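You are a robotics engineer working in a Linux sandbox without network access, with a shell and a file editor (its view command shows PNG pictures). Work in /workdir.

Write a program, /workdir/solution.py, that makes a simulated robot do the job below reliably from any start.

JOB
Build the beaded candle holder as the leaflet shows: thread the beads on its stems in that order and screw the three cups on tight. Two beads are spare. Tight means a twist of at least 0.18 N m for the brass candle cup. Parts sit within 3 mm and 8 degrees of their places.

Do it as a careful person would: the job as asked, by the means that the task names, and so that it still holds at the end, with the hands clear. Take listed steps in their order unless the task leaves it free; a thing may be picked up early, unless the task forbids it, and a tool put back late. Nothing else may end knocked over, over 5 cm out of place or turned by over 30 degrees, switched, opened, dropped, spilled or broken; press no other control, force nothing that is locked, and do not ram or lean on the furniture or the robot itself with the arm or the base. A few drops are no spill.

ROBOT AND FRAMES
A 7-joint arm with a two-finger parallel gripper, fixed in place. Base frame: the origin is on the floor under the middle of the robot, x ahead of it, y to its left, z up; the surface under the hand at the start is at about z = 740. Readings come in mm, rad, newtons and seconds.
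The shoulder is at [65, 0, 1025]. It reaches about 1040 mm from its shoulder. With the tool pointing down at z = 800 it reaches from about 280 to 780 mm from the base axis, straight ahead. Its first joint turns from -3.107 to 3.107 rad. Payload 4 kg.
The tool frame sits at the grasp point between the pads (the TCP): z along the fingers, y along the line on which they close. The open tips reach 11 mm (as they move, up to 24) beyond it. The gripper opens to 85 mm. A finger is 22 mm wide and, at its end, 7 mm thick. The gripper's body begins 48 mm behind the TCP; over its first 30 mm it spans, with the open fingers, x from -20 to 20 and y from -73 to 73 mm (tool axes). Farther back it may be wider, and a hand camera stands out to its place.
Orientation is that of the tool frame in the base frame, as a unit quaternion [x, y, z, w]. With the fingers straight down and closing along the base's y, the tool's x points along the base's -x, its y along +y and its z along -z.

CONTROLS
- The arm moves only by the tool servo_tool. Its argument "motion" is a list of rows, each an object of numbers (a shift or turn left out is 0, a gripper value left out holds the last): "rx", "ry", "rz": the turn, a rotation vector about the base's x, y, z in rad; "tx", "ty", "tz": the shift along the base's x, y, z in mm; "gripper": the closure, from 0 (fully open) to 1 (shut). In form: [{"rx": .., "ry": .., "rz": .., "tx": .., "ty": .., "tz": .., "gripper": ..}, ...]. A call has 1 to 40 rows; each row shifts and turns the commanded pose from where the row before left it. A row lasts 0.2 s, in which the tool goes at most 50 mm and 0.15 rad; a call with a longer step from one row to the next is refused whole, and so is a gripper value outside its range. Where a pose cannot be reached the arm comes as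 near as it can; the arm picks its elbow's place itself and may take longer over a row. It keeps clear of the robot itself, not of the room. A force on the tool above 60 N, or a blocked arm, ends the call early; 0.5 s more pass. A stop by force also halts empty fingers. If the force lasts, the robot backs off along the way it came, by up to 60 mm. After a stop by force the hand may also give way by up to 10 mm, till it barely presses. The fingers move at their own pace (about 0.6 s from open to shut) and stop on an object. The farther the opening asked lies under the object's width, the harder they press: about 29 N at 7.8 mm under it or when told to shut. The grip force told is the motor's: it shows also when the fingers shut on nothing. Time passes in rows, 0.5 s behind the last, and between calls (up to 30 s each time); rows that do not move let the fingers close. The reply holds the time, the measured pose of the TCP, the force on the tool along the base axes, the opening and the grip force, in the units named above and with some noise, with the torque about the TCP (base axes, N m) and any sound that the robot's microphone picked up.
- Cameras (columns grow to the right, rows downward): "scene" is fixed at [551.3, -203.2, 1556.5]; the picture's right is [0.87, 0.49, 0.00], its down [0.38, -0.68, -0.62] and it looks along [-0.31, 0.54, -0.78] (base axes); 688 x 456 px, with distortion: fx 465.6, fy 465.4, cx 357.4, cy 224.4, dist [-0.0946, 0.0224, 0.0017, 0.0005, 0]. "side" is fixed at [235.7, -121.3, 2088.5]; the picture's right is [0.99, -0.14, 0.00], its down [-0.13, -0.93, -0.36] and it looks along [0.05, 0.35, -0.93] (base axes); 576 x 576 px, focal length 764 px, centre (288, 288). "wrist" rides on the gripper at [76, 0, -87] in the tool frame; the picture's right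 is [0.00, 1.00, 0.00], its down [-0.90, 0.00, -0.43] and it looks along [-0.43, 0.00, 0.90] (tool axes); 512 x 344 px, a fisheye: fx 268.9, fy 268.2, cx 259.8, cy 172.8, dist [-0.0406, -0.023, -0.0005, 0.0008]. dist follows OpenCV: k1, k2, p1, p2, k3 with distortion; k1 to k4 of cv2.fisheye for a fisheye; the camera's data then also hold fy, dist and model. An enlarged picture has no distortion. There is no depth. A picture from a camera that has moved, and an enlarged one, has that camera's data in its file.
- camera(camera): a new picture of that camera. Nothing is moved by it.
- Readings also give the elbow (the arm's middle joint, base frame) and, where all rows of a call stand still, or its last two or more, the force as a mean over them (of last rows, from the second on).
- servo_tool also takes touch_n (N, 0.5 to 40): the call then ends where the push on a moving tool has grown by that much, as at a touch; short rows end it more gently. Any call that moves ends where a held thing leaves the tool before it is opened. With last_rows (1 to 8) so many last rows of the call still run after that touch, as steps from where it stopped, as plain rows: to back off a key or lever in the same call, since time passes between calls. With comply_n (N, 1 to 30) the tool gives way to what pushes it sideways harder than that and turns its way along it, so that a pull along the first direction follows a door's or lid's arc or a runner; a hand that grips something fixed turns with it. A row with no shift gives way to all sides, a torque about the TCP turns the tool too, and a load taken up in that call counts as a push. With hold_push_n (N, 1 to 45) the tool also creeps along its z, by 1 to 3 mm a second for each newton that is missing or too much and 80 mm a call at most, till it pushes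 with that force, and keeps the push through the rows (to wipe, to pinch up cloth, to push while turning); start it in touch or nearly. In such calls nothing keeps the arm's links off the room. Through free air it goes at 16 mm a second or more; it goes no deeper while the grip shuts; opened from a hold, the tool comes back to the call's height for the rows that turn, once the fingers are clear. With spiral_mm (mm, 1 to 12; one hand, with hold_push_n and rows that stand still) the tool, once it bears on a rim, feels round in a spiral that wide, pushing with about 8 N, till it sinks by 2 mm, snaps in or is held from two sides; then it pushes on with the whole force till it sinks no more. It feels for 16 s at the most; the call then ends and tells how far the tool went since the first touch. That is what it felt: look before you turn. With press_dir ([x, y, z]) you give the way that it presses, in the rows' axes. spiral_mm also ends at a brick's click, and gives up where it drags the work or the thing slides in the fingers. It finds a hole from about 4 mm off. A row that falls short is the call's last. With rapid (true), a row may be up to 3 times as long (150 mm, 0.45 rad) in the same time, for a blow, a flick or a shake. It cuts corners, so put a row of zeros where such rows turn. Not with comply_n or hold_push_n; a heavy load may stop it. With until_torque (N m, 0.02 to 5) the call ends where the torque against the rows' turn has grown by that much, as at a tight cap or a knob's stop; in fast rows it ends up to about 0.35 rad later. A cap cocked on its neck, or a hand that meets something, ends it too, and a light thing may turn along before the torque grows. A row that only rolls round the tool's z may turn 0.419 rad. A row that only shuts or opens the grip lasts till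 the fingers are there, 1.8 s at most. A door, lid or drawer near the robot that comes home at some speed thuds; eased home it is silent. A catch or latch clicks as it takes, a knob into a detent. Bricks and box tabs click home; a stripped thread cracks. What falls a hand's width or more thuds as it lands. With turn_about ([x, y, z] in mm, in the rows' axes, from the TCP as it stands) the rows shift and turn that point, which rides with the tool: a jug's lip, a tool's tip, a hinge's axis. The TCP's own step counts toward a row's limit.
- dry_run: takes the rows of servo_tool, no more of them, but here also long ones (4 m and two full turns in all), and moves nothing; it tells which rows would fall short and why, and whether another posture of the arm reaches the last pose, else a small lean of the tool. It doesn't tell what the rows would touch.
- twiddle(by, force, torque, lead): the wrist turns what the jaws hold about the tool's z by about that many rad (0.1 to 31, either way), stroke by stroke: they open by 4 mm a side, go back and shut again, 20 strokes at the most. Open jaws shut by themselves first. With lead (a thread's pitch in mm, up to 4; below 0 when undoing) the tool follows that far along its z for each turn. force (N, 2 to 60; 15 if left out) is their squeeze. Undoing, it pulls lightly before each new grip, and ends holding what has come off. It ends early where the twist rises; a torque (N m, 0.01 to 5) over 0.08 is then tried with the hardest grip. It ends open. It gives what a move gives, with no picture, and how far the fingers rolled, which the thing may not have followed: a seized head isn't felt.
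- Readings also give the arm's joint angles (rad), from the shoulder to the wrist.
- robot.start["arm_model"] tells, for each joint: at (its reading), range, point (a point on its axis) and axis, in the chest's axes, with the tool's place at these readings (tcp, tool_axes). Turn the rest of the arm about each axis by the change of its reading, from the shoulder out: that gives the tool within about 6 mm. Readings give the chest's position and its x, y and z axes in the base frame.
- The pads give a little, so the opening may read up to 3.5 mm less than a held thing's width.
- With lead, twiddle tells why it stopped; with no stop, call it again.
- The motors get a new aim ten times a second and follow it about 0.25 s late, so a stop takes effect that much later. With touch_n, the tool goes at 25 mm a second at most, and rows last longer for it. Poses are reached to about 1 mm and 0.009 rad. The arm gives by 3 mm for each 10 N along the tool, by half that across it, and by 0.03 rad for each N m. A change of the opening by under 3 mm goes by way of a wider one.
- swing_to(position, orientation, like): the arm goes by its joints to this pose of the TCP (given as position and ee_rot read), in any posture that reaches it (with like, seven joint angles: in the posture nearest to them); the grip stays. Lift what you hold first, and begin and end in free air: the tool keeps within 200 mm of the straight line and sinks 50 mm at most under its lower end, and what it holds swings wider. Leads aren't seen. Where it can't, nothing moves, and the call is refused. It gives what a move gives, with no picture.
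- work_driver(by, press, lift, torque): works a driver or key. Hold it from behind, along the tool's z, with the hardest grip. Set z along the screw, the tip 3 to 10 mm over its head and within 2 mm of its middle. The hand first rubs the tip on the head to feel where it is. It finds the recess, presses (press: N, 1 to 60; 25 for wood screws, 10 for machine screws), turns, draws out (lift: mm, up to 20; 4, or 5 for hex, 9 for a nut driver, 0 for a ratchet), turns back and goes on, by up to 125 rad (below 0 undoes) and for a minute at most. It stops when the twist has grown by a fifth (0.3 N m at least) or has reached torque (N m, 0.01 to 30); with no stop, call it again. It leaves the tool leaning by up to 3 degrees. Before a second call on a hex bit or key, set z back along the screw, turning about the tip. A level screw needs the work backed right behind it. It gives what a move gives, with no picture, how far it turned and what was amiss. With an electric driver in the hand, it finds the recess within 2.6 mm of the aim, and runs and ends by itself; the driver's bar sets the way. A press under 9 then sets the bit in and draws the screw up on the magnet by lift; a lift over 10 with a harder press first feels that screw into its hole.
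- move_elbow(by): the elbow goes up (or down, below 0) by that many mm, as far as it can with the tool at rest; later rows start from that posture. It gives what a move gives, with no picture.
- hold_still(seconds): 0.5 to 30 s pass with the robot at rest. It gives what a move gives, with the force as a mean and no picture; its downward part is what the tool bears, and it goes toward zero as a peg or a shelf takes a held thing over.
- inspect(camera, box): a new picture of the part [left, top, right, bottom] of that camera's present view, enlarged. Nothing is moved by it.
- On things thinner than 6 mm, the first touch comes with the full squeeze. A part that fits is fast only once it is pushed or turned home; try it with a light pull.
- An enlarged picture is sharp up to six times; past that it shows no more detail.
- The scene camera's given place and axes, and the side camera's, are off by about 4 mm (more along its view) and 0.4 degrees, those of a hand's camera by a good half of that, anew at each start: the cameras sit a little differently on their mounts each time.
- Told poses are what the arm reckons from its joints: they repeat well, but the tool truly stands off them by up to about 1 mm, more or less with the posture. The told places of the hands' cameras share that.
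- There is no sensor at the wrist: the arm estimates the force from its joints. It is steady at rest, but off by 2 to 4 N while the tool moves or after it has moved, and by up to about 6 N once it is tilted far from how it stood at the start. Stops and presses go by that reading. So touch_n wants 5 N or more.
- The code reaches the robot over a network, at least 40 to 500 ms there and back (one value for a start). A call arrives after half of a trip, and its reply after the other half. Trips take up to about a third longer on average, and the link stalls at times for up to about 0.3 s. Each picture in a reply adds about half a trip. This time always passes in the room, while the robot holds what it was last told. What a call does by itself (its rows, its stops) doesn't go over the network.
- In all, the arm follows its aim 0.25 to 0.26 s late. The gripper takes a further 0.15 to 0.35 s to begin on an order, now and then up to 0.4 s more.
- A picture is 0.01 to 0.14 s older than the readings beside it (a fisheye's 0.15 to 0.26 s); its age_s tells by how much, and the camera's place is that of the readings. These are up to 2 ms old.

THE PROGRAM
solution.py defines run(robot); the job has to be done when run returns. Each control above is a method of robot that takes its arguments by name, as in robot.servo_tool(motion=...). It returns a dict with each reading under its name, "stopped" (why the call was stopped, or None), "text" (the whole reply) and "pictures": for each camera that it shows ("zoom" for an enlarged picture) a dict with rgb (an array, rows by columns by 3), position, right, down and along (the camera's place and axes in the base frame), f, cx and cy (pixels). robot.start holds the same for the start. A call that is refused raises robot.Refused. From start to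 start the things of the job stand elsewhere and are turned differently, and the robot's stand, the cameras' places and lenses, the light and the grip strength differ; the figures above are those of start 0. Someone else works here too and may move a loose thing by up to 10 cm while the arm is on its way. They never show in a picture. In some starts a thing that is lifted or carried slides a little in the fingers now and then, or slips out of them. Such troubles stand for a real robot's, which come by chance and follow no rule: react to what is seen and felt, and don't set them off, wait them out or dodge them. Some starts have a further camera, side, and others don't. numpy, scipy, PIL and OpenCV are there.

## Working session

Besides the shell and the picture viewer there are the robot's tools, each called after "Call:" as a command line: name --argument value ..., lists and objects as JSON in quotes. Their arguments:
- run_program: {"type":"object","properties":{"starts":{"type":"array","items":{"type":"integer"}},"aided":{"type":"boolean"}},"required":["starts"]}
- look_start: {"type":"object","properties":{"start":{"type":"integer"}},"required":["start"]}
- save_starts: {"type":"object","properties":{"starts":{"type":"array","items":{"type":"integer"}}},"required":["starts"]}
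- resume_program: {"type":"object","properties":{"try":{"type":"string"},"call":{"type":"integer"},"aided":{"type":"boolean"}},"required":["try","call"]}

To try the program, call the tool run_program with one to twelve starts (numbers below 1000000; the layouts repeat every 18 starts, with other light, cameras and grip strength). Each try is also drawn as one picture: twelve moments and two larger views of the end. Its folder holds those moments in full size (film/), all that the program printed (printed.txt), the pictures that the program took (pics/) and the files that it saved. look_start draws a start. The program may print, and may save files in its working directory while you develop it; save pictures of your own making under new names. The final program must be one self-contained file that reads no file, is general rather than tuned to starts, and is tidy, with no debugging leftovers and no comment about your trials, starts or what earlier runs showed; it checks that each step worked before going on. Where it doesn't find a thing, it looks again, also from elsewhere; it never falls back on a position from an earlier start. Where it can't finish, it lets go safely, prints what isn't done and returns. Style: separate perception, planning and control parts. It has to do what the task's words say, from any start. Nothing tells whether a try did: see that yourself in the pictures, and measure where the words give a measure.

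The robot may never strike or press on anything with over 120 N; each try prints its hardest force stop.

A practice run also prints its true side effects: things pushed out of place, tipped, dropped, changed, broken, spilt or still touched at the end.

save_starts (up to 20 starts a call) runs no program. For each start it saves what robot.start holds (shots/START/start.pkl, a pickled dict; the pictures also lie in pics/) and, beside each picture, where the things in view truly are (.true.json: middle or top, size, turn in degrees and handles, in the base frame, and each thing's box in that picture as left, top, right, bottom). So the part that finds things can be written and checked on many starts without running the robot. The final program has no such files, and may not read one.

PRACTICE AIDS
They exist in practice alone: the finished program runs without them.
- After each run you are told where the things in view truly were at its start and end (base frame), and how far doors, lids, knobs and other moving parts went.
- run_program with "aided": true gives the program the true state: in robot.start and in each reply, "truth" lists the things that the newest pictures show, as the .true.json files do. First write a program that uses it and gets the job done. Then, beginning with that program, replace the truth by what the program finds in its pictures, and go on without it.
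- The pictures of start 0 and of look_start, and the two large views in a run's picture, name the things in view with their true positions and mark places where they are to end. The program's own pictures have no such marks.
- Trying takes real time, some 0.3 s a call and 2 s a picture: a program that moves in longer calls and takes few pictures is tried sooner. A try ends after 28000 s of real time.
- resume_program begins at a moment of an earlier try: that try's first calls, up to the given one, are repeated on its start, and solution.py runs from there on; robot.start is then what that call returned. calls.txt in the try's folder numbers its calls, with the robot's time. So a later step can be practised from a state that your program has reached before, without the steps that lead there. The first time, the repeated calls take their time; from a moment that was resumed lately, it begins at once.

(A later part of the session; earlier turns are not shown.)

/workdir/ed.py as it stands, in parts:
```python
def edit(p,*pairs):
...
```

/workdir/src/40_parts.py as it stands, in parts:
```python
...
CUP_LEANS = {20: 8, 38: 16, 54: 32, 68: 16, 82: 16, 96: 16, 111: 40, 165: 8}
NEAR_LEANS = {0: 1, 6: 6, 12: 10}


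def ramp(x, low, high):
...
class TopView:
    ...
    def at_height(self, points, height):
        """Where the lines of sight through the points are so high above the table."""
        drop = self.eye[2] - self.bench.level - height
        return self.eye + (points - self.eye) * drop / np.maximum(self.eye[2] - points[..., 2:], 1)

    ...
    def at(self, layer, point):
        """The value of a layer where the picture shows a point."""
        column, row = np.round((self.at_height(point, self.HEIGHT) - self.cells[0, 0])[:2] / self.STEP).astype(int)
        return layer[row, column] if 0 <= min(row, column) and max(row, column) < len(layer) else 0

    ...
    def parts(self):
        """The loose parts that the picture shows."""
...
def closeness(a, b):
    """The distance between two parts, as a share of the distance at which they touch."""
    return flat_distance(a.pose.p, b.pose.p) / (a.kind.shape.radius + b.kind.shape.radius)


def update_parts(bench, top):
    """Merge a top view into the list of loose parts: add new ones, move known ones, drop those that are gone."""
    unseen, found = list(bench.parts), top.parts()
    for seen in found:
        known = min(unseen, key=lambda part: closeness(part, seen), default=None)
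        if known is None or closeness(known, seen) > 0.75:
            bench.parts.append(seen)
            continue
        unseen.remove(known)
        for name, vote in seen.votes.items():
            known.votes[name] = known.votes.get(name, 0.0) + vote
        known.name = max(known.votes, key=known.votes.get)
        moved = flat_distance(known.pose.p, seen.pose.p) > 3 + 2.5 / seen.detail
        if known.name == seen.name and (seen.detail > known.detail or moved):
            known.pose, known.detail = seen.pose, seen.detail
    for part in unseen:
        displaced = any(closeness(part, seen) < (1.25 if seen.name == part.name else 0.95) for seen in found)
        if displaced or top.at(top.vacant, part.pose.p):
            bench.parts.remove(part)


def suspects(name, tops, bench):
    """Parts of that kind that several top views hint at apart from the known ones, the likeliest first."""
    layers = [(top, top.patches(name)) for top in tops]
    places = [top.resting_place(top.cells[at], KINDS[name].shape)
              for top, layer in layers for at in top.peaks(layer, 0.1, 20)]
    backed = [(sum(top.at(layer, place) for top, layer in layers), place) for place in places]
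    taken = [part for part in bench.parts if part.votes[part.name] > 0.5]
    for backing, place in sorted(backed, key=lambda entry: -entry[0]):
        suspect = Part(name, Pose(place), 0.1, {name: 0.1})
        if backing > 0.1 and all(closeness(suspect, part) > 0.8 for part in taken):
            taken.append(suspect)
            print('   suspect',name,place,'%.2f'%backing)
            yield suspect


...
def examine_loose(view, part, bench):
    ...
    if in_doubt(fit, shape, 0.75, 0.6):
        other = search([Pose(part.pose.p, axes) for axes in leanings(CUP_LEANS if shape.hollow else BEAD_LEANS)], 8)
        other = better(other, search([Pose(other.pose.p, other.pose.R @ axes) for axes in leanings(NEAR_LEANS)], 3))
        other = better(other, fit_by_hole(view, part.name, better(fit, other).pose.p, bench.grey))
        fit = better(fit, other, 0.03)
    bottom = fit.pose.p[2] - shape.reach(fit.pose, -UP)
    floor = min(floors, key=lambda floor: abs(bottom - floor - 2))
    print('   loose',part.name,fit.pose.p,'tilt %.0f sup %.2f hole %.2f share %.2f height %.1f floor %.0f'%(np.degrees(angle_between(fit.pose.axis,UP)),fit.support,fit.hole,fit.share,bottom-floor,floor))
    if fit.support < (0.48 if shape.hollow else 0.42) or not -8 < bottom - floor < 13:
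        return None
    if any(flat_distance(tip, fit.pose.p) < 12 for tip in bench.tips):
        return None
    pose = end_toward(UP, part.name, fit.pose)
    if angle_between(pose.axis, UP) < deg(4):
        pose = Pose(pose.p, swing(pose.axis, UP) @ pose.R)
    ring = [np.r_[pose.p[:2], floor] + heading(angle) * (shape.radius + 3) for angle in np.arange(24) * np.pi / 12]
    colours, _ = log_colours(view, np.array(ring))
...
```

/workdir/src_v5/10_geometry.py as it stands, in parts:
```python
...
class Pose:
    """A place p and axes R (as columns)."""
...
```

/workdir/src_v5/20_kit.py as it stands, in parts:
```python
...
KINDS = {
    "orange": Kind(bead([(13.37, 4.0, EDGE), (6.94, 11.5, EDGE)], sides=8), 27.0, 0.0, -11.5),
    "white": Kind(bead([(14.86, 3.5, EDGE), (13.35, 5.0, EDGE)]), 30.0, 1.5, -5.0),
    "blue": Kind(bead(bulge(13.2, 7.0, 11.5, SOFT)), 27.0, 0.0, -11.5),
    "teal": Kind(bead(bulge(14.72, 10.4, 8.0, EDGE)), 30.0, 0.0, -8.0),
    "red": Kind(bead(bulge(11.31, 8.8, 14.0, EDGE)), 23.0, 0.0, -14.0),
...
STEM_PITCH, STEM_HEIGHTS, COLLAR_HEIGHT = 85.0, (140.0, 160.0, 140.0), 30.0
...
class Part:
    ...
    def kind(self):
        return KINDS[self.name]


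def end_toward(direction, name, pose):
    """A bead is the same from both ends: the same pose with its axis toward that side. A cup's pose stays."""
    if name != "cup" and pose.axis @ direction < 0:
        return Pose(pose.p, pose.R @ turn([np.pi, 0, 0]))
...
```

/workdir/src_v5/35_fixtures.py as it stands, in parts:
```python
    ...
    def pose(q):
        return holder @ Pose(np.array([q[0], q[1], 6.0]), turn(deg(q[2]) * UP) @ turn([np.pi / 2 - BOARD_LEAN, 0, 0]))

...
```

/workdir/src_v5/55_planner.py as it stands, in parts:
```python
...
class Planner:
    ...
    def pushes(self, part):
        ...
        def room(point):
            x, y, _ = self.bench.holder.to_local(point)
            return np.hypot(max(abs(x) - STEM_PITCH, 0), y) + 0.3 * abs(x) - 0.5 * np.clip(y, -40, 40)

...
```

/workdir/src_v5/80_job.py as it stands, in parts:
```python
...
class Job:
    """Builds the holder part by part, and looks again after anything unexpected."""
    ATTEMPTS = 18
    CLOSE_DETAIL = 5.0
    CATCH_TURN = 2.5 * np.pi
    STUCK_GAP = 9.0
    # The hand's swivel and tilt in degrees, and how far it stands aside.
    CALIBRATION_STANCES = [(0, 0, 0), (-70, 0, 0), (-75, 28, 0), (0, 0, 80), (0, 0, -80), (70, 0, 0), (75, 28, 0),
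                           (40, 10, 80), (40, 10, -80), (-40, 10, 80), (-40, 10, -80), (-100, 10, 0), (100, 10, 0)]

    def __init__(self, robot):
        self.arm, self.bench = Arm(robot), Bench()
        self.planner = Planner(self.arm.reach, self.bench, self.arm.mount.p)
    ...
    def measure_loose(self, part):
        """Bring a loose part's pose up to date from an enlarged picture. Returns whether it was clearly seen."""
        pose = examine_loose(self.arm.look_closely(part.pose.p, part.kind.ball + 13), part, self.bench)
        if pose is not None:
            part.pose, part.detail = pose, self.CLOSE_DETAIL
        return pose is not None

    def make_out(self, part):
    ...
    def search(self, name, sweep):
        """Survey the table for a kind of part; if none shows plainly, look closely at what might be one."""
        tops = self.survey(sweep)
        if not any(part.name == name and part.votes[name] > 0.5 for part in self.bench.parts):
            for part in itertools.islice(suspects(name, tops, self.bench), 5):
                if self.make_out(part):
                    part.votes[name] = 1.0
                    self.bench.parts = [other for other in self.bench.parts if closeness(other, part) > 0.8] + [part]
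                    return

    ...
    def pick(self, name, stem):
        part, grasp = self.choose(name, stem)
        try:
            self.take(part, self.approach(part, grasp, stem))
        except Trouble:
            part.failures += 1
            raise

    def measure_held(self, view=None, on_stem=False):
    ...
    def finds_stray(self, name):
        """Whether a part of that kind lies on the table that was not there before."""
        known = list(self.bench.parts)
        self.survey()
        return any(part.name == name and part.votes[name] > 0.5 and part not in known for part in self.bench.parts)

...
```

```bash
cd /workdir && python3 - <<'EOF'
from ed import edit
edit('src/40_parts.py',
("""    if fit.support < (0.48 if shape.hollow else 0.42) or not""","""    if fit.support < (0.48 if part.is_sure else 0.55) or not"""),
('''    """Merge a top view into the list of loose parts: add new ones, move known ones, drop those that are gone."""
    unseen, found = list(bench.parts), top.parts()
    for seen in found:
        known = min(unseen, key=lambda part: closeness(part, seen), default=None)
        if known is None or closeness(known, seen) > 0.75:
            bench.parts.append(seen)
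            continue
        unseen.remove(known)
''','''    """Merge a top view into the list of loose parts: add new ones, move known ones, drop those that are gone.

    A part that was measured from close by is left as it is.
    """
    def apart(part, seen):
        return closeness(replace(part, pose=Pose(top.at_height(part.pose.p, seen.pose.p[2] - bench.level))), seen)

    unseen, found = list(bench.parts), top.parts()
    for seen in found:
        known = min(unseen, key=lambda part: apart(part, seen), default=None)
        if known is None or apart(known, seen) > 0.75:
            bench.parts.append(seen)
            continue
        unseen.remove(known)
        if known.detail == CLOSE_DETAIL:
            continue
'''),
("        if displaced or top.at(top.vacant, part.pose.p):","        if part.detail != CLOSE_DETAIL and (displaced or top.at(top.vacant, part.pose.p)):"),
("if part.votes[part.name] > 0.5]","if part.is_sure]"),
("NEAR_LEANS = {0: 1, 6: 6, 12: 10}\n","NEAR_LEANS = {0: 1, 6: 6, 12: 10}\nCLOSE_DETAIL = 5.0\n"))
edit('src/20_kit.py',
('''        return KINDS[self.name]
''','''        return KINDS[self.name]

    @property
    def is_sure(self):
        return self.votes.get(self.name, 0.0) > 0.5
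'''))
edit('src/80_job.py',
("    CLOSE_DETAIL = 5.0\n",""),
('''        if pose is not None:
            part.pose, part.detail = pose, self.CLOSE_DETAIL
        return pose is not None
''','''        part.pose, part.detail = (part.pose, 0.0) if pose is None else (pose, CLOSE_DETAIL)
        return pose is not None
'''),
("part.name == name and part.votes[name] > 0.5 for part in self.bench.parts","part.name == name and part.is_sure for part in self.bench.parts"),
("part.name == name and part.votes[name] > 0.5 and part not in known","part.name == name and part.is_sure and part not in known"),
('''        except Trouble:
            part.failures += 1
            raise
''','''        except Trouble:
            part.failures += 1
            raise
'''))
EOF
grep -n "CLOSE_DETAIL\|\.detail" src/*.py exp*.py devrec.py state.py | cut -c1-170; cat exp4.py; cat src/70_control.py
```

```text
src/40_parts.py:7:CLOSE_DETAIL = 5.0
src/40_parts.py:157:        if known.detail == CLOSE_DETAIL:
src/40_parts.py:162:        moved = flat_distance(known.pose.p, seen.pose.p) > 3 + 2.5 / seen.detail
src/40_parts.py:163:        if known.name == seen.name and (seen.detail > known.detail or moved):
src/40_parts.py:164:            known.pose, known.detail = seen.pose, seen.detail
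src/40_parts.py:167:        if part.detail != CLOSE_DETAIL and (displaced or top.at(top.vacant, part.pose.p)):
src/80_job.py:168:        part.pose, part.detail = (part.pose, 0.0) if pose is None else (pose, CLOSE_DETAIL)
src/80_job.py:206:                part.detail, part.failures = 0.0, 0
devrec.py:26:    return dict(level=b.level,holder=P(b.holder),board=P(b.board),tips=list(b.tips),stacks=[list(x) for x in b.stacks],parts=[(p.name,P(p.pose),p.detail) for
def run(robot):
    j,robot=devjob(robot)
    rng=np.random.default_rng(int(abs(robot.start['pictures']['scene']['position'][0])*100)%9973 if 'scene' in robot.start['pictures'] else 1)
    when=set(rng.choice(np.arange(3,16),4,replace=False).tolist()+[int(rng.integers(16,19))]); realins=j.insert
    def insert(plan):
        k=sum(map(len,j.bench.stacks))
        if k not in when: return realins(plan)
        when.remove(k); a=j.arm
        j.visit([a.command.shifted(np.array([rng.uniform(-25,25),rng.uniform(-25,25),rng.uniform(15,30)]))])
        print('== DROP',j.held.name,j.bench.holder.to_local(a.pose.p),'t',a.reply['time'],'call',robot.n)
        a.grip(60); a.grip(0); raise Trouble('dropped')
    j.insert=insert
    try:
        try:
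            if STATE:
                done=[0,0,0]
                for step,stem in itertools.product(STEPS,(0,2,1)):
                    if not step[stem]: continue
                    done[stem]+=1
                    if done[stem]>len(j.bench.stacks[stem]):
                        print('==',step[stem],stem,'call',robot.n); j.mount(step[stem],stem)
                    if step[stem]=='cup' and stem not in j.tight: j.tighten(stem)
            else: j.build()
        except Trouble as t: print('CANNOT GO ON',t)
        j.withdraw(); print('LEFT',j.left_to_do(),'parts',[(p.name,p.pose.p) for p in j.bench.parts])
        if j.bench.holder is not None:
            robot.tag='end'; v=j.arm.look_at_room(); uv=v.project(j.bench.holder.p+UP*90).astype(int)
            robot.inspect(camera='scene',box=[int(x) for x in np.clip([uv[0]-90,uv[1]-75,uv[0]+90,uv[1]+75],0,[688,456,688,456])])
    except Exception: traceback.print_exc(file=sys.stdout)
    robot.save()


# ======================================================================================
# Control
# ======================================================================================

class Trouble(Exception):
    """A step did not go as planned; unless that is final, the job looks again and tries anew."""

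    def __init__(self, reason, final=False):
        super().__init__(reason)
        self.final = final


class Arm:
    """Moves the tool, works the fingers and takes pictures."""
    FULL_OPENING = 85.0
    WRENCH_STEP = 0.08

    def __init__(self, robot):
        self.robot, self.reach = robot, Reach(robot.start)
        self.note(robot.start, steady=False)
        self.lens = robot.start["pictures"]["wrist"]
        self.mount = self.pose.inverse() @ View(self.lens).told
        self.correction = Pose(np.zeros(3))
        self.unwound = False

    def call(self, control, **arguments):
        try:
            return getattr(self.robot, control)(**arguments)
        except self.robot.Refused as refusal:
            raise Trouble(f"{control} was refused: {refusal}") from refusal

    def note(self, reply, steady=True):
        """Take in a reply. Rows count from the commanded pose, so that is tracked beside the measured one."""
        self.reply = reply
        self.pose = Pose(np.array(reply["position"], float), Rotation.from_quat(reply["ee_rot"]).as_matrix())
        self.opening = float(reply["opening"])
        if steady and not reply["stopped"] and self.miss(self.command) < 2.5:
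            lag = Rotation.from_matrix(self.pose.R @ self.command.R.T).as_rotvec()
            self.command = Pose(self.command.p + 0.1 * (self.pose.p - self.command.p), turn(0.1 * lag) @ self.command.R)
        else:
            self.command = self.pose
        return reply

    def miss(self, goal):
        """Distance from a goal, a degree counting as much as a millimetre."""
        angle = Rotation.from_matrix(self.pose.R @ goal.R.T).magnitude()
        return max(float(np.linalg.norm(self.pose.p - goal.p)), float(np.degrees(angle)))

    @staticmethod
    def row(a, b):
        values = np.r_[b.p - a.p, Rotation.from_matrix(b.R @ a.R.T).as_rotvec()]
        return dict(zip(("tx", "ty", "tz", "rx", "ry", "rz"), map(float, values)))

    def steps(self, goals, pace):
        """Poses 0.2 s apart that ease in and out of each goal."""
        poses = [self.command]
        for goal in goals:
            at, length, angle = self.reach.between(poses[-1], goal)
            for count in itertools.count(1):
                ramp = np.minimum(np.minimum(np.arange(1, count + 1), np.arange(count, 0, -1)) * 0.34, 1.0)
                if ramp.sum() >= max(length / pace, angle / 0.14):
                    break
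            poses += [at(s) for s in np.cumsum(ramp) / ramp.sum()]
        return poses

    def follow(self, goals, opening=None, pace=45.0, rest=0, **options):
        """Go through the goals in turn. Returns why the move was stopped, or None."""
        poses = self.steps(goals, pace)
        poses += [poses[-1]] * rest
        for first in range(0, len(poses) - 1, 40):
            stretch = [self.command] + poses[first + 1:first + 41]
            rows = [self.row(a, b) for a, b in zip(stretch, stretch[1:])]
            if opening is not None:
                rows[0]["gripper"] = self.closure(opening)
            self.command = stretch[-1]
            stopped = self.note(self.call("servo_tool", motion=rows, **options))["stopped"]
            if stopped:
                return stopped
            if self.miss(stretch[-1]) > 5:
                return "the arm fell short"
        return None

    def go(self, *goals, **options):
        stopped = self.follow(goals, **options)
        if stopped:
            raise Trouble(stopped)

    def feel_toward(self, goal, pace, force=6.0):
        """Move gently until the goal or a touch. Returns whether the move ended early."""
        stopped = self.follow([goal], pace=pace, rest=1, touch_n=force)
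        if "left the tool" in (stopped or ""):
            raise Trouble(stopped)
        return stopped is not None

    def closure(self, opening):
        return float(np.clip(1 - opening / self.FULL_OPENING, 0, 1))

    def grip(self, opening):
        self.note(self.call("servo_tool", motion=[{"gripper": self.closure(opening)}]))

    def is_twisted(self):
        """Whether the wrist has flipped over, or a joint along the arm is near its end."""
        joints = self.reply["joint angles"]
        return joints[5] < 0 or abs(joints[4]) > 1.7 or abs(joints[2]) > 2.0 or abs(joints[6]) > 2.9

    def unwind(self, goal):
        """Swing to a pose in the plain elbow-up posture, from which all of the table is in reach."""
        bearing = self.reach.bearing(goal.p)
        like = [bearing, 0.3, 0.0, 1.4, 0.0, 1.4, float(self.reach.facing(goal) - bearing)]
        with contextlib.suppress(Trouble):
            self.note(self.call("swing_to", position=goal.p.tolist(), like=like,
                                orientation=Rotation.from_matrix(goal.R).as_quat().tolist()), steady=False)
            self.unwound = True

    def raise_elbow(self):
        """The elbow creeps sideways as the tool turns. Bring it back up, short of the top, where it would jerk."""
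        sag = self.reach.elbow(self.pose)[2] - self.reply["elbow"][2]
        if sag > 25:
            print('   elbow',round(sag))
            reply = self.call("move_elbow", by=float(sag - 12))
            if np.linalg.norm(reply["position"] - self.pose.p) > 2:
                reply = self.call("hold_still", seconds=1.0)
            self.note(reply)

    def pause(self):
        self.note(self.call("hold_still", seconds=0.5), steady=False)

    def roll(self, angle):
        """Turn the tool about the upright. Returns the twist that it then feels against screwing on."""
        count = max(3, int(abs(angle) / 0.3) + 1)
        return self.note(self.call("servo_tool", motion=[{"rz": angle / count}] * count), steady=False)["moment"][2]

    def spin(self, angle, torque):
        """Screw what stands between the fingers on by that angle, or back, and end open with the wrist centred.

        Returns how far the fingers rolled, and whether the twist rose before that.
        """
        start, lead = self.pose.p, THREAD_PITCH if angle > 0 else -THREAD_PITCH
        reply = self.note(self.call("twiddle", by=angle, force=15, torque=torque, lead=lead), steady=False)
        if flat_distance(start, self.pose.p) > 8:
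            raise Trouble("the hand has strayed from the cup")
        if reply["grasp_force"] < 5:
            self.roll(-reply["joint angles"][6])
        return float(np.sign(angle) * abs(reply.get("fingers rolled", angle))), "twist" in (reply["stopped"] or "")

    def wrench(self, aim):
        """Turn on with the hardest grip until the twist reaches the aim or the pads slip. Returns the twist.

        Single readings scatter and hold the wrist's own friction, so they are averaged and set against a free turn.
        """
        opening, twists = self.opening, []
        self.roll(1.4)
        idle = [self.roll(-self.WRENCH_STEP) for _ in range(7)][1:]
        self.grip(0.0)
        while len(twists) < 16 and (len(twists) < 8 or np.mean(twists[-6:]) - np.mean(idle) < aim):
            twists.append(self.roll(-self.WRENCH_STEP))
        print('   wrench',self.opening,self.reply['grasp_force'],end=' ')
        self.grip(opening)
        idle += [self.roll(-self.WRENCH_STEP) for _ in range(6)]
        print('idle',np.array(idle),'twists',np.array(twists))
        return float(max(np.mean(twists[-6:]), np.mean(twists[-12:])) - np.mean(idle))

    def _view(self, picture):
        return View(picture, self.correction, Hand(self.pose, self.opening))

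    def look(self):
        return self._view(self.call("camera", camera="wrist")["pictures"]["wrist"])

    def look_at_room(self):
        return View(self.call("camera", camera="scene")["pictures"]["scene"])

    def look_closely(self, points, margin):
        """An enlarged picture of the points with so many mm around them."""
        points = np.atleast_2d(points)
        lens = View(self.lens)
        lens.camera = self.pose @ self.mount @ self.correction
        uv = lens.project(points)
        pads = np.array([[margin * lens.scale(p)] for p in points])
        low, high = (uv - pads).min(0), (uv + pads).max(0)
        half = float(np.clip((high - low).max() / 2, 40, lens.size.min() / 2))
        middle = np.clip((low + high) / 2, half, lens.size - half)
        box = [int(v) for v in np.r_[middle - half, middle + half]]
        return self._view(self.call("inspect", camera="wrist", box=box)["pictures"]["zoom"])
```

```bash
cd /workdir && python3 - <<'EOF'
from ed import edit
edit('src/55_planner.py',("np.hypot(max(abs(x) - STEM_PITCH, 0), y) + 0.3","np.hypot(max(abs(x) - STEM_PITCH, 0), min(y, 80)) + 0.3"))
EOF
./build.sh exp4.py
```

```text
2378 solution.py
```

Call:
run_program --starts '[21,25,26,28,29,19,20]'

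```text
start 21: the program ran to its end; ended at 1708 s after 877 calls; force stops 0; side effects: none; picture: runs/051_start21/film.png
truly, at the start (base frame, mm): orange bicone bead middle [480.0, 211.0, 751.0], turned 18.0 degrees; white disc bead middle [682.0, 388.0, 745.0], turned -64.0 degrees; blue round bead middle [378.0, 663.0, 751.0], turned 83.0 degrees; teal wheel bead middle [425.0, 436.0, 748.0], turned 171.0 degrees; red barrel bead middle [656.0, 266.0, 754.0], turned -45.0 degrees; black drum bead middle [361.0, 375.0, 750.0], turned 69.0 degrees; white disc bead middle [368.0, 101.0, 745.0], turned -43.0 degrees; red barrel bead middle [494.0, 499.0, 754.0], turned 121.0 degrees; teal wheel bead middle [747.0, -16.0, 748.0], turned 135.0 degrees; orange bicone bead middle [388.0, 268.0, 751.0], turned -3.0 degrees; blue round bead middle [662.0, 689.0, 751.0], turned 26.0 degrees; orange bicone bead middle [648.0, 213.0, 751.0], turned -74.0 degrees; white disc bead middle [523.0, -22.0, 750.0], turned 76.0 degrees; blue round bead middle [661.0, 68.0, 751.0], turned 132.0 degrees; teal wheel bead middle [524.0, 155.0, 753.0], turned -24.0 degrees; red barrel bead middle [477.0, 99.0, 759.0], turned -76.0 degrees
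truly, at the end (base frame, mm): orange bicone bead middle [570.0, 264.0, 781.0], turned -55.0 degrees; white disc bead middle [570.0, 435.0, 798.0], turned -105.0 degrees; blue round bead middle [569.0, 349.0, 878.0], turned -9.0 degrees; teal wheel bead middle [569.0, 350.0, 836.0], turned 123.0 degrees; red barrel bead middle [570.0, 350.0, 814.0], turned -83.0 degrees; black drum bead middle [569.0, 350.0, 780.0], turned 42.0 degrees; white disc bead middle [570.0, 265.0, 798.0], turned -31.0 degrees; red barrel bead middle [570.0, 435.0, 856.0], turned 91.0 degrees; teal wheel bead middle [570.0, 435.0, 834.0], turned 134.0 degrees; orange bicone bead middle [570.0, 434.0, 781.0], turned -54.0 degrees; blue round bead middle [570.0, 265.0, 814.0], turned -5.0 degrees; orange bicone bead middle [570.0, 350.0, 855.0], turned -45.0 degrees; white disc bead middle [570.0, 349.0, 795.0], turned -87.0 degrees; blue round bead middle [570.0, 434.0, 814.0], turned 101.0 degrees; teal wheel bead middle [570.0, 265.0, 834.0], turned -39.0 degrees; red barrel bead middle [569.0, 264.0, 856.0], turned -13.0 degrees

start 25: the program ran to its end; ended at 580 s after 341 calls; force stops 0; side effects: candle wheel0 is still touched; picture: runs/051_start25/film.png
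truly, at the start (base frame, mm): orange bicone bead middle [554.0, 500.0, 751.0], turned 56.0 degrees; white disc bead middle [448.0, 634.0, 745.0], turned -120.0 degrees; blue round bead middle [48.0, 649.0, 751.0], turned -43.0 degrees; teal wheel bead middle [11.0, 777.0, 748.0], turned 100.0 degrees; red barrel bead middle [388.0, 414.0, 754.0], turned 10.0 degrees; black drum bead middle [88.0, 574.0, 750.0], turned -114.0 degrees; white disc bead middle [530.0, 138.0, 745.0], turned 49.0 degrees; red barrel bead middle [78.0, 722.0, 759.0], turned -131.0 degrees; teal wheel bead middle [348.0, 347.0, 748.0], turned -36.0 degrees; orange bicone bead middle [104.0, 779.0, 756.0], turned 4.0 degrees; blue round bead middle [254.0, 577.0, 751.0], turned 172.0 degrees; orange bicone bead middle [786.0, 326.0, 751.0], turned 61.0 degrees; white disc bead middle [478.0, 374.0, 750.0], turned -133.0 degrees; blue round bead middle [693.0, 402.0, 751.0], turned -7.0 degrees; teal wheel bead middle [603.0, 202.0, 751.0], turned 125.0 degrees; red barrel bead middle [318.0, 386.0, 754.0], turned 147.0 degrees
truly, at the end (base frame, mm): orange bicone bead middle [343.0, 605.0, 781.0], turned 59.0 degrees; white disc bead middle [403.0, 544.0, 795.0], turned -135.0 degrees; blue round bead middle [343.0, 604.0, 814.0], turned -85.0 degrees; teal wheel bead middle [379.0, 357.0, 1042.0], turned 10.0 degrees; red barrel bead middle [388.0, 414.0, 754.0], turned 10.0 degrees; black drum bead middle [403.0, 544.0, 780.0], turned -159.0 degrees; white disc bead middle [343.0, 604.0, 798.0], turned 79.0 degrees; red barrel bead middle [403.0, 545.0, 814.0], turned -164.0 degrees; teal wheel bead middle [463.0, 484.0, 834.0], turned -80.0 degrees; orange bicone bead middle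 [463.0, 484.0, 781.0], turned -22.0 degrees; blue round bead middle [463.0, 484.0, 814.0], turned 149.0 degrees; orange bicone bead middle [786.0, 326.0, 751.0], turned 61.0 degrees; white disc bead middle [463.0, 484.0, 798.0], turned 140.0 degrees; blue round bead middle [693.0, 402.0, 751.0], turned -7.0 degrees; teal wheel bead middle [343.0, 604.0, 834.0], turned -172.0 degrees; red barrel bead middle [318.0, 386.0, 754.0], turned 147.0 degrees

start 26: the program ran to its end; ended at 1827 s after 884 calls; force stops 0; side effects: none; picture: runs/051_start26/film.png
truly, at the start (base frame, mm): orange bicone bead middle [472.0, 281.0, 756.0], turned 162.0 degrees; white disc bead middle [312.0, 394.0, 745.0], turned -15.0 degrees; blue round bead middle [227.0, 509.0, 751.0], turned 2.0 degrees; teal wheel bead middle [-33.0, 763.0, 748.0], turned 83.0 degrees; red barrel bead middle [410.0, 203.0, 754.0], turned 178.0 degrees; black drum bead middle [273.0, 759.0, 750.0], turned -36.0 degrees; white disc bead middle [725.0, 420.0, 745.0], turned 151.0 degrees; red barrel bead middle [257.0, 458.0, 754.0], turned 16.0 degrees; teal wheel bead middle [390.0, 340.0, 748.0], turned 115.0 degrees; orange bicone bead middle [224.0, 791.0, 751.0], turned -113.0 degrees; blue round bead middle [142.0, 474.0, 751.0], turned 38.0 degrees; orange bicone bead middle [503.0, 211.0, 756.0], turned 23.0 degrees; white disc bead middle [690.0, 182.0, 745.0], turned -128.0 degrees; blue round bead middle [281.0, 311.0, 751.0], turned 42.0 degrees; teal wheel bead middle [585.0, 457.0, 748.0], turned -37.0 degrees; red barrel bead middle [627.0, 254.0, 759.0], turned -62.0 degrees
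truly, at the end (base frame, mm): orange bicone bead middle [308.0, 569.0, 781.0], turned 172.0 degrees; white disc bead middle [368.0, 509.0, 795.0], turned -65.0 degrees; blue round bead middle [308.0, 570.0, 814.0], turned -35.0 degrees; teal wheel bead middle [427.0, 449.0, 834.0], turned 36.0 degrees; red barrel bead middle [368.0, 509.0, 814.0], turned 179.0 degrees; black drum bead middle [368.0, 509.0, 780.0], turned -70.0 degrees; white disc bead middle [428.0, 449.0, 798.0], turned -175.0 degrees; red barrel bead middle [308.0, 570.0, 856.0], turned 0.0 degrees; teal wheel bead middle [368.0, 509.0, 836.0], turned 48.0 degrees; orange bicone bead middle [368.0, 509.0, 855.0], turned -152.0 degrees; blue round bead middle [368.0, 509.0, 878.0], turned -57.0 degrees; orange bicone bead middle [428.0, 449.0, 781.0], turned 30.0 degrees; white disc bead middle [308.0, 570.0, 798.0], turned -103.0 degrees; blue round bead middle [428.0, 449.0, 814.0], turned 29.0 degrees; teal wheel bead middle [307.0, 569.0, 834.0], turned -38.0 degrees; red barrel bead middle [428.0, 449.0, 856.0], turned -132.0 degrees

start 28: the program ran to its end; ended at 1214 s after 615 calls; force stops 0; side effects: none; picture: runs/051_start28/film.png
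truly, at the start (base frame, mm): orange bicone bead middle [597.0, 131.0, 751.0], turned 125.0 degrees; white disc bead middle [93.0, 763.0, 749.0], turned -120.0 degrees; blue round bead middle [359.0, 682.0, 751.0], turned 102.0 degrees; teal wheel bead middle [278.0, 687.0, 753.0], turned 43.0 degrees; red barrel bead middle [326.0, 263.0, 754.0], turned -81.0 degrees; black drum bead middle [-41.0, 652.0, 750.0], turned -74.0 degrees; white disc bead middle [734.0, 259.0, 745.0], turned -97.0 degrees; red barrel bead middle [319.0, 434.0, 754.0], turned -97.0 degrees; teal wheel bead middle [497.0, 153.0, 750.0], turned -180.0 degrees; orange bicone bead middle [178.0, 396.0, 751.0], turned 113.0 degrees; blue round bead middle [225.0, 439.0, 751.0], turned -36.0 degrees; orange bicone bead middle [383.0, 356.0, 751.0], turned 137.0 degrees; white disc bead middle [370.0, 230.0, 745.0], turned 148.0 degrees; blue round bead middle [539.0, 519.0, 751.0], turned 110.0 degrees; teal wheel bead middle [422.0, 597.0, 748.0], turned -20.0 degrees; red barrel bead middle [665.0, 365.0, 754.0], turned -123.0 degrees
truly, at the end (base frame, mm): orange bicone bead middle [308.0, 569.0, 781.0], turned 152.0 degrees; white disc bead middle [368.0, 510.0, 795.0], turned 159.0 degrees; blue round bead middle [359.0, 682.0, 751.0], turned 102.0 degrees; teal wheel bead middle [428.0, 449.0, 834.0], turned 37.0 degrees; red barrel bead middle [403.0, 511.0, 777.0], turned -90.0 degrees; black drum bead middle [368.0, 509.0, 780.0], turned -132.0 degrees; white disc bead middle [308.0, 569.0, 798.0], turned -66.0 degrees; red barrel bead middle [308.0, 569.0, 856.0], turned -79.0 degrees; teal wheel bead middle [308.0, 570.0, 834.0], turned -103.0 degrees; orange bicone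 bead middle [428.0, 449.0, 781.0], turned 74.0 degrees; blue round bead middle [428.0, 449.0, 814.0], turned -100.0 degrees; orange bicone bead middle [383.0, 356.0, 751.0], turned 137.0 degrees; white disc bead middle [428.0, 449.0, 798.0], turned -172.0 degrees; blue round bead middle [308.0, 570.0, 814.0], turned 107.0 degrees; teal wheel bead middle [368.0, 509.0, 836.0], turned 2.0 degrees; red barrel bead middle [368.0, 509.0, 814.0], turned -101.0 degrees

start 29: the program ran to its end; ended at 1833 s after 897 calls; force stops 0; side effects: none; picture: runs/051_start29/film.png
truly, at the start (base frame, mm): orange bicone bead middle [279.0, 238.0, 751.0], turned 163.0 degrees; white disc bead middle [212.0, 450.0, 745.0], turned 152.0 degrees; blue round bead middle [-27.0, 522.0, 751.0], turned -151.0 degrees; teal wheel bead middle [150.0, 409.0, 748.0], turned 90.0 degrees; red barrel bead middle [714.0, 161.0, 754.0], turned 54.0 degrees; black drum bead middle [235.0, 578.0, 755.0], turned -53.0 degrees; white disc bead middle [600.0, 367.0, 745.0], turned -72.0 degrees; red barrel bead middle [275.0, 652.0, 754.0], turned 152.0 degrees; teal wheel bead middle [521.0, 28.0, 748.0], turned -141.0 degrees; orange bicone bead middle [278.0, 835.0, 751.0], turned -171.0 degrees; blue round bead middle [336.0, 345.0, 751.0], turned 73.0 degrees; orange bicone bead middle [405.0, 298.0, 751.0], turned -113.0 degrees; white disc bead middle [354.0, 179.0, 745.0], turned 17.0 degrees; blue round bead middle [516.0, 295.0, 756.0], turned 177.0 degrees; teal wheel bead middle [329.0, 267.0, 748.0], turned -91.0 degrees; red barrel bead middle [566.0, 342.0, 751.0], turned 144.0 degrees
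truly, at the end (base frame, mm): orange bicone bead middle [428.0, 379.0, 781.0], turned 129.0 degrees; white disc bead middle [308.0, 498.0, 798.0], turned 125.0 degrees; blue round bead middle [428.0, 378.0, 814.0], turned 145.0 degrees; teal wheel bead middle [428.0, 379.0, 834.0], turned 58.0 degrees; red barrel bead middle [428.0, 378.0, 856.0], turned 11.0 degrees; black drum bead middle [368.0, 438.0, 780.0], turned -71.0 degrees; white disc bead middle [428.0, 379.0, 798.0], turned -57.0 degrees; red barrel bead middle [368.0, 438.0, 814.0], turned 125.0 degrees; teal wheel bead middle [368.0, 438.0, 836.0], turned -101.0 degrees; orange bicone bead middle [368.0, 438.0, 855.0], turned 149.0 degrees; blue round bead middle [368.0, 438.0, 878.0], turned 118.0 degrees; orange bicone bead middle [307.0, 499.0, 781.0], turned -69.0 degrees; white disc bead middle [368.0, 438.0, 795.0], turned -134.0 degrees; blue round bead middle [308.0, 498.0, 814.0], turned -170.0 degrees; teal wheel bead middle [308.0, 498.0, 834.0], turned -93.0 degrees; red barrel bead middle [308.0, 499.0, 856.0], turned 0.0 degrees

start 19: the program ran to its end; ended at 1928 s after 927 calls; force stops 0; side effects: none; picture: runs/051_start19/film.png
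truly, at the start (base frame, mm): orange bicone bead middle [581.0, 437.0, 751.0], turned 37.0 degrees; white disc bead middle [278.0, 640.0, 745.0], turned 53.0 degrees; blue round bead middle [140.0, 601.0, 756.0], turned 101.0 degrees; teal wheel bead middle [311.0, 598.0, 748.0], turned 147.0 degrees; red barrel bead middle [688.0, 273.0, 754.0], turned -98.0 degrees; black drum bead middle [-20.0, 700.0, 750.0], turned 137.0 degrees; white disc bead middle [414.0, 509.0, 745.0], turned -37.0 degrees; red barrel bead middle [94.0, 459.0, 754.0], turned -171.0 degrees; teal wheel bead middle [364.0, 263.0, 748.0], turned 164.0 degrees; orange bicone bead middle [320.0, 305.0, 751.0], turned 132.0 degrees; blue round bead middle [37.0, 483.0, 751.0], turned 165.0 degrees; orange bicone bead middle [560.0, 184.0, 756.0], turned 4.0 degrees; white disc bead middle [674.0, 360.0, 745.0], turned -108.0 degrees; blue round bead middle [204.0, 319.0, 751.0], turned 138.0 degrees; teal wheel bead middle [396.0, 129.0, 748.0], turned 64.0 degrees; red barrel bead middle [686.0, 144.0, 754.0], turned 87.0 degrees
truly, at the end (base frame, mm): orange bicone bead middle [308.0, 499.0, 781.0], turned 28.0 degrees; white disc bead middle [427.0, 378.0, 798.0], turned 47.0 degrees; blue round bead middle [308.0, 498.0, 814.0], turned 76.0 degrees; teal wheel bead middle [427.0, 378.0, 834.0], turned 129.0 degrees; red barrel bead middle [428.0, 378.0, 856.0], turned -143.0 degrees; black drum bead middle [368.0, 439.0, 780.0], turned 96.0 degrees; white disc bead middle [368.0, 438.0, 795.0], turned -64.0 degrees; red barrel bead middle [308.0, 498.0, 856.0], turned 144.0 degrees; teal wheel bead middle [368.0, 438.0, 836.0], turned 153.0 degrees; orange bicone bead middle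 [368.0, 439.0, 855.0], turned 130.0 degrees; blue round bead middle [427.0, 378.0, 814.0], turned 99.0 degrees; orange bicone bead middle [428.0, 378.0, 781.0], turned 30.0 degrees; white disc bead middle [308.0, 498.0, 798.0], turned -97.0 degrees; blue round bead middle [368.0, 438.0, 878.0], turned -178.0 degrees; teal wheel bead middle [308.0, 499.0, 834.0], turned 93.0 degrees; red barrel bead middle [368.0, 439.0, 814.0], turned 124.0 degrees

start 20: the program ran to its end; ended at 1665 s after 892 calls; force stops 0; side effects: candle cup2 is still touched; picture: runs/051_start20/film.png
truly, at the start (base frame, mm): orange bicone bead middle [676.0, 90.0, 751.0], turned -148.0 degrees; white disc bead middle [459.0, 177.0, 745.0], turned 18.0 degrees; blue round bead middle [649.0, 421.0, 751.0], turned -137.0 degrees; teal wheel bead middle [449.0, 640.0, 748.0], turned 12.0 degrees; red barrel bead middle [592.0, -41.0, 759.0], turned 10.0 degrees; black drum bead middle [481.0, 504.0, 755.0], turned -168.0 degrees; white disc bead middle [707.0, -167.0, 745.0], turned -128.0 degrees; red barrel bead middle [492.0, 552.0, 759.0], turned 61.0 degrees; teal wheel bead middle [379.0, 57.0, 748.0], turned -93.0 degrees; orange bicone bead middle [431.0, 486.0, 756.0], turned 122.0 degrees; blue round bead middle [378.0, 316.0, 751.0], turned 114.0 degrees; orange bicone bead middle [608.0, 24.0, 756.0], turned 134.0 degrees; white disc bead middle [510.0, 28.0, 749.0], turned -160.0 degrees; blue round bead middle [439.0, 115.0, 751.0], turned 120.0 degrees; teal wheel bead middle [483.0, -233.0, 748.0], turned -26.0 degrees; red barrel bead middle [456.0, 274.0, 754.0], turned 157.0 degrees
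truly, at the end (base frame, mm): orange bicone bead middle [570.0, 200.0, 855.0], turned -162.0 degrees; white disc bead middle [570.0, 200.0, 795.0], turned 15.0 degrees; blue round bead middle [570.0, 200.0, 878.0], turned -97.0 degrees; teal wheel bead middle [570.0, 200.0, 836.0], turned -51.0 degrees; red barrel bead middle [570.0, 200.0, 814.0], turned 10.0 degrees; black drum bead middle [570.0, 200.0, 780.0], turned 143.0 degrees; white disc bead middle [570.0, 115.0, 798.0], turned -92.0 degrees; red barrel bead middle [570.0, 285.0, 856.0], turned 14.0 degrees; teal wheel bead middle [570.0, 115.0, 834.0], turned -108.0 degrees; orange bicone bead middle [570.0, 285.0, 781.0], turned 46.0 degrees; blue round bead middle [570.0, 285.0, 814.0], turned 70.0 degrees; orange bicone bead middle [570.0, 115.0, 781.0], turned 134.0 degrees; white disc bead middle [571.0, 285.0, 798.0], turned -79.0 degrees; blue round bead middle [570.0, 115.0, 814.0], turned 99.0 degrees; teal wheel bead middle [570.0, 285.0, 834.0], turned 4.0 degrees; red barrel bead middle [570.0, 115.0, 856.0], turned 110.0 degrees
```

```bash
cd /workdir; for s in 25 20; do echo "--- $s"; awk '/== DROP/{n=NR} {a[NR]=$0} END{for(i=n;i<=NR;i++)print a[i]}' runs/051_start$s/log.txt | cut -c1-190 | head -90; done
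```

```text
--- 25
== DROP teal [ 32.59 -23.07 222.80] t 423.6 call 261
   [262 servo_tool t=424.8] None | thud | [410.3, 505.3, 962.7] [0.2, -1.5, -1.1] 60.1 
  TROUBLE dropped
sight 1 0 0 0 [-0.21 -0.20 -0.00] 0.76
sight 1 -50 0 0 [ 0.86 -0.28  0.00] 0.62
sight 0 0 0 0 [-0.11  0.16  0.00] 0.75
sight 0 -50 0 0 [0.47 0.16 0.00] 0.67
sight 2 0 0 0 [-0.04  0.37  0.00] 0.73
sight 2 -50 0 0 [0.42 0.19 0.00] 0.59
stems [ -0.10   0.09 146.67] -0.08 [1, 0, 2]
  settled teal 1 None t 468.7
   loose teal [487.73 515.49 777.94] tilt 1 sup 0.75 hole 0.57 share 1.00 height 3.8 floor 766
   push teal [80.23 38.10 34.00] [68.00 -0.00  0.00] tilt 45 call 295
   [296 servo_tool t=488.2] stopped in row 13: the force on the tool changed by as much as was asked; the commanded pose now lies on the row's line, as far along as the tool got | None | [48
   loose teal [477.70 516.17 781.54] tilt 95 sup 0.27 hole 0.00 share 1.00 height 0.9 floor 766
   untwist [1.054, 0.377, 0.295, 1.161, -0.113, 1.614, 0.093]
   loose teal [486.76 515.25 775.97] tilt 0 sup 0.86 hole 0.73 share 1.00 height 1.9 floor 766
   push teal [79.55 38.10 34.00] [68.00 -0.00  0.00] tilt 45 call 307
   [309 servo_tool t=526.5] stopped in row 10: the force on the tool changed by as much as was asked; the commanded pose now lies on the row's line, as far along as the tool got | None | [49
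   pushed [-33.20  32.71   2.67] stopped in row 10: the force on the tool changed by as much as was asked; the commanded pose now lies on the row's line, as far along as the tool got
   loose teal [502.27 499.72 776.39] tilt 1 sup 0.76 hole 0.72 share 1.00 height 2.3 floor 766
   grasp cost 10.9 tilt 10 swivel 117
   grip 29.6 34.3 [-0.66 -0.20 -1.12]
   held [ 0.15 -0.08 18.05] [ 0.14  0.03 -0.99] moved 0.6 3deg sup 0.84 hole 0.83 share 0.91
  TROUBLE there is no free way
  TROUBLE there is no free way
  TROUBLE there is no free way
  TROUBLE there is no free way
  TROUBLE there is no free way
  TROUBLE there is no free way
  TROUBLE there is no free way
  TROUBLE there is no free way
  TROUBLE there is no free way
  TROUBLE there is no free way
  TROUBLE there is no free way
  TROUBLE there is no free way
  TROUBLE there is no free way
  TROUBLE there is no free way
  TROUBLE there is no free way
  TROUBLE there is no free way
  TROUBLE there is no free way
CANNOT GO ON the teal part does not go on its stem
   visit failed
LEFT ['the left stem lacks: red, cup', 'the middle stem lacks: teal, orange, blue, cup', 'the right stem lacks: red, cup'] parts [('green', array([198.82, 636.56, 753.00])), ('pink', array([
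--- 20
== DROP cup [ 75.46  -4.38 209.20] t 1078.2 call 636
  TROUBLE dropped
sight 1 0 0 0 [-0.49  0.17  0.00] 0.68
sight 1 -50 0 0 [-0.30 -0.04  0.00] 0.66
sight 0 0 0 0 [0.09 0.52 0.00] 0.81
sight 0 -50 0 0 [ 0.34 -0.27  0.00] 0.82
sight 2 0 0 0 [0.00 0.00 0.00] 0.00
sight 2 -50 0 0 [0.00 0.00 0.00] 0.00
   elbow 27
sight 2 50 0 0 [0.00 0.00 0.00] 0.00
   elbow 29
sight 2 100 0 0 [0.00 0.00 0.00] 0.00
sight 2 -100 0 0 [0.00 0.00 0.00] 0.00
stems [ -0.40   0.10 150.00] -0.41 [1, 0]
  settled cup 2 None t 1132.1
   loose cup [683.78 354.50 760.32] tilt 0 sup 0.81 hole 0.00 share 1.00 height 1.3 floor 740
   grasp cost 0.3 tilt 3 swivel -0
   grip 27.9 28.0 [ 0.29 -0.35 -0.55]
   held [-0.33 -0.00 22.46] [ 0.06 -0.01 -1.00] moved 1.1 1deg sup 0.77 hole 0.00 share 0.76
   held [-0.38  0.58 22.89] [ 0.06 -0.01 -1.00] moved 0.7 0deg sup 0.77 hole 0.00 share 0.75
   tip [ 0.80 -0.10 -0.00] sup 0.72 share 0.72 tilt 3 depth 10
   [686 servo_tool t=1154.4] stopped in row 7: the force on the tool changed by as much as was asked; the commanded pose now lies on the row's line, as far along as the tool got | None | [56
   held [-0.34  0.39 22.64] [ 0.06 -0.01 -1.00] moved 0.3 0deg sup 0.81 hole 0.00 share 0.75
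   inserted depth 6.8 of 10.0 [0.27 0.19] lean 0.1 [1.6, -0.4, 1.6]
   recentre
   [690 twiddle t=1191.3] None | None | [570.2, 114.8, 914.7] [1.9, -0.2, 0.1] 42.0 7.854
   elbow 44
   stack cup [ 0.26 -0.11  2.05] along 1.1 sup 0.84 hole 0.00
  settled cup 2 2.0507764046699033 t 1198.7
   [699 twiddle t=1253.3] None | None | [570.2, 115.3, 898.1] [1.4, -0.6, -0.4] 67.1 12.566
   [701 twiddle t=1288.5] the twist at the wrist rose to the torque asked for | None | [569.9, 114.9, 898.0] [1.9, -0.9, -0.3] 67.1 4.712
   wrench 44.9 26.8 idle [-0.23  0.00  0.06 -0.10 -0.13 -0.06  0.09 -0.02  0.14  0.10  0.06  0.05] twists [0.37 0.17 0.10 0.46 0.39 0.56 0.59 0.65]
   twist 0.46 turned 25.1
   elbow 67
sight 1 0 0 0 [ 0.05 -0.08  0.00] 0.70
sight 1 -50 0 0 [ 0.06 -0.53  0.00] 0.64
sight 0 0 0 0 [-0.17 -0.14  0.00] 0.81
sight 0 -50 0 0 [-0.05 -0.49  0.00] 0.81
sight 2 0 0 0 [ 1.20 -0.38  0.00] 0.81
sight 2 -50 0 0 [ 1.23 -0.42  0.00] 0.83
stems [  0.52  -0.36 146.67] 0.58 [1, 0, 2]
== cup 1 call 740
   loose cup [554.00 150.87 786.47] tilt 112 sup 0.71 hole 0.00 share 1.00 height -0.1 floor 766
   elbow 222
   push cup [ 48.21 -16.11  46.59] [ 34.00 -58.89   0.00] tilt 71 call 745
   [747 servo_tool t=1366.5] stopped in row 10: the force on the tool changed by as much as was asked; the commanded pose now lies on the row's line, as far along as the tool got | None | [5
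   pushed [40.56 24.59  2.65] stopped in row 10: the force on the tool changed by as much as was asked; the commanded pose now lies on the row's line, as far along as the tool got
   elbow 55
   untwist [0.909, 0.457, 0.913, 1.171, -0.354, 1.669, 0.305]
   elbow 81
   loose cup [544.07 147.47 786.66] tilt 113 sup 0.65 hole 0.00 share 1.00 height 0.0 floor 766
  TROUBLE the fingers find no room at the cup part
   elbow 34
   untwist [0.88, 0.466, 0.941, 1.166, -0.372, 1.682, 0.309]
   loose cup [544.37 147.34 786.52] tilt 112 sup 0.71 hole 0.00 share 1.00 height -0.1 floor 766
   elbow 110
   push cup [ 51.74 -25.75  46.57] [ 34.00 -58.89   0.00] tilt 55 call 767
   [769 servo_tool t=1421.6] stopped in row 9: the force on the tool changed by as much as was asked; the commanded pose now lies on the row's line, as far along as the tool got | None | [53
   pushed [43.91 26.94  1.65] stopped in row 9: the force on the tool changed by as much as was asked; the commanded pose now lies on the row's line, as far along as the tool got
   elbow 107
   loose cup [544.17 146.42 786.23] tilt 112 sup 0.63 hole 0.00 share 1.00 height -0.3 floor 766
  TROUBLE the fingers find no room at the cup part
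   elbow 30
   untwist [0.867, 0.457, 0.909, 1.171, -0.354, 1.67, 0.298]
   loose cup [544.90 145.89 786.37] tilt 112 sup 0.71 hole 0.00 share 1.00 height -0.1 floor 766
   elbow 156
   push cup [ 53.19 -25.22  46.48] [ 34.00 -58.89   0.00] tilt 55 call 786
   pushed [-0.48  0.49  0.52] None
   elbow 131
   loose cup [541.41 149.80 786.19] tilt 112 sup 0.66 hole 0.00 share 1.00 height -0.4 floor 766
   loose cup [541.79 149.34 785.29] tilt 112 sup 0.62 hole 0.00 share 1.00 height -1.3 floor 766
   grasp cost 27.6 tilt 55 swivel -60
   grip 27.3 28.1 [-0.42 -0.48  0.35]
   held [12.56  0.65 27.00] [-0.85 -0.00 -0.53] moved 1.0 7deg sup 0.68 hole 0.00 share 0.92
  TROUBLE the arm fell short
   elbow 81
   untwist [0.23, 0.492, -0.85, 1.133, -2.777, -1.658, 2.857]
  TROUBLE the arm fell short
   elbow 73
   untwist [0.271, 0.49, -0.833, 1.126, -2.784, -1.663, 2.857]
  TROUBLE the arm fell short
   elbow 73
   untwist [0.276, 0.489, -0.836, 1.131, -2.782, -1.663, 2.864]
  TROUBLE the arm fell short
   elbow 73
   untwist [0.274, 0.485, -0.829, 1.134, -2.793, -1.655, 2.864]
  TROUBLE the arm fell short
   elbow 74
   untwist [0.307, 0.475, -0.771, 1.129, -2.813, -1.656, 2.887]
  TROUBLE the arm fell short
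```

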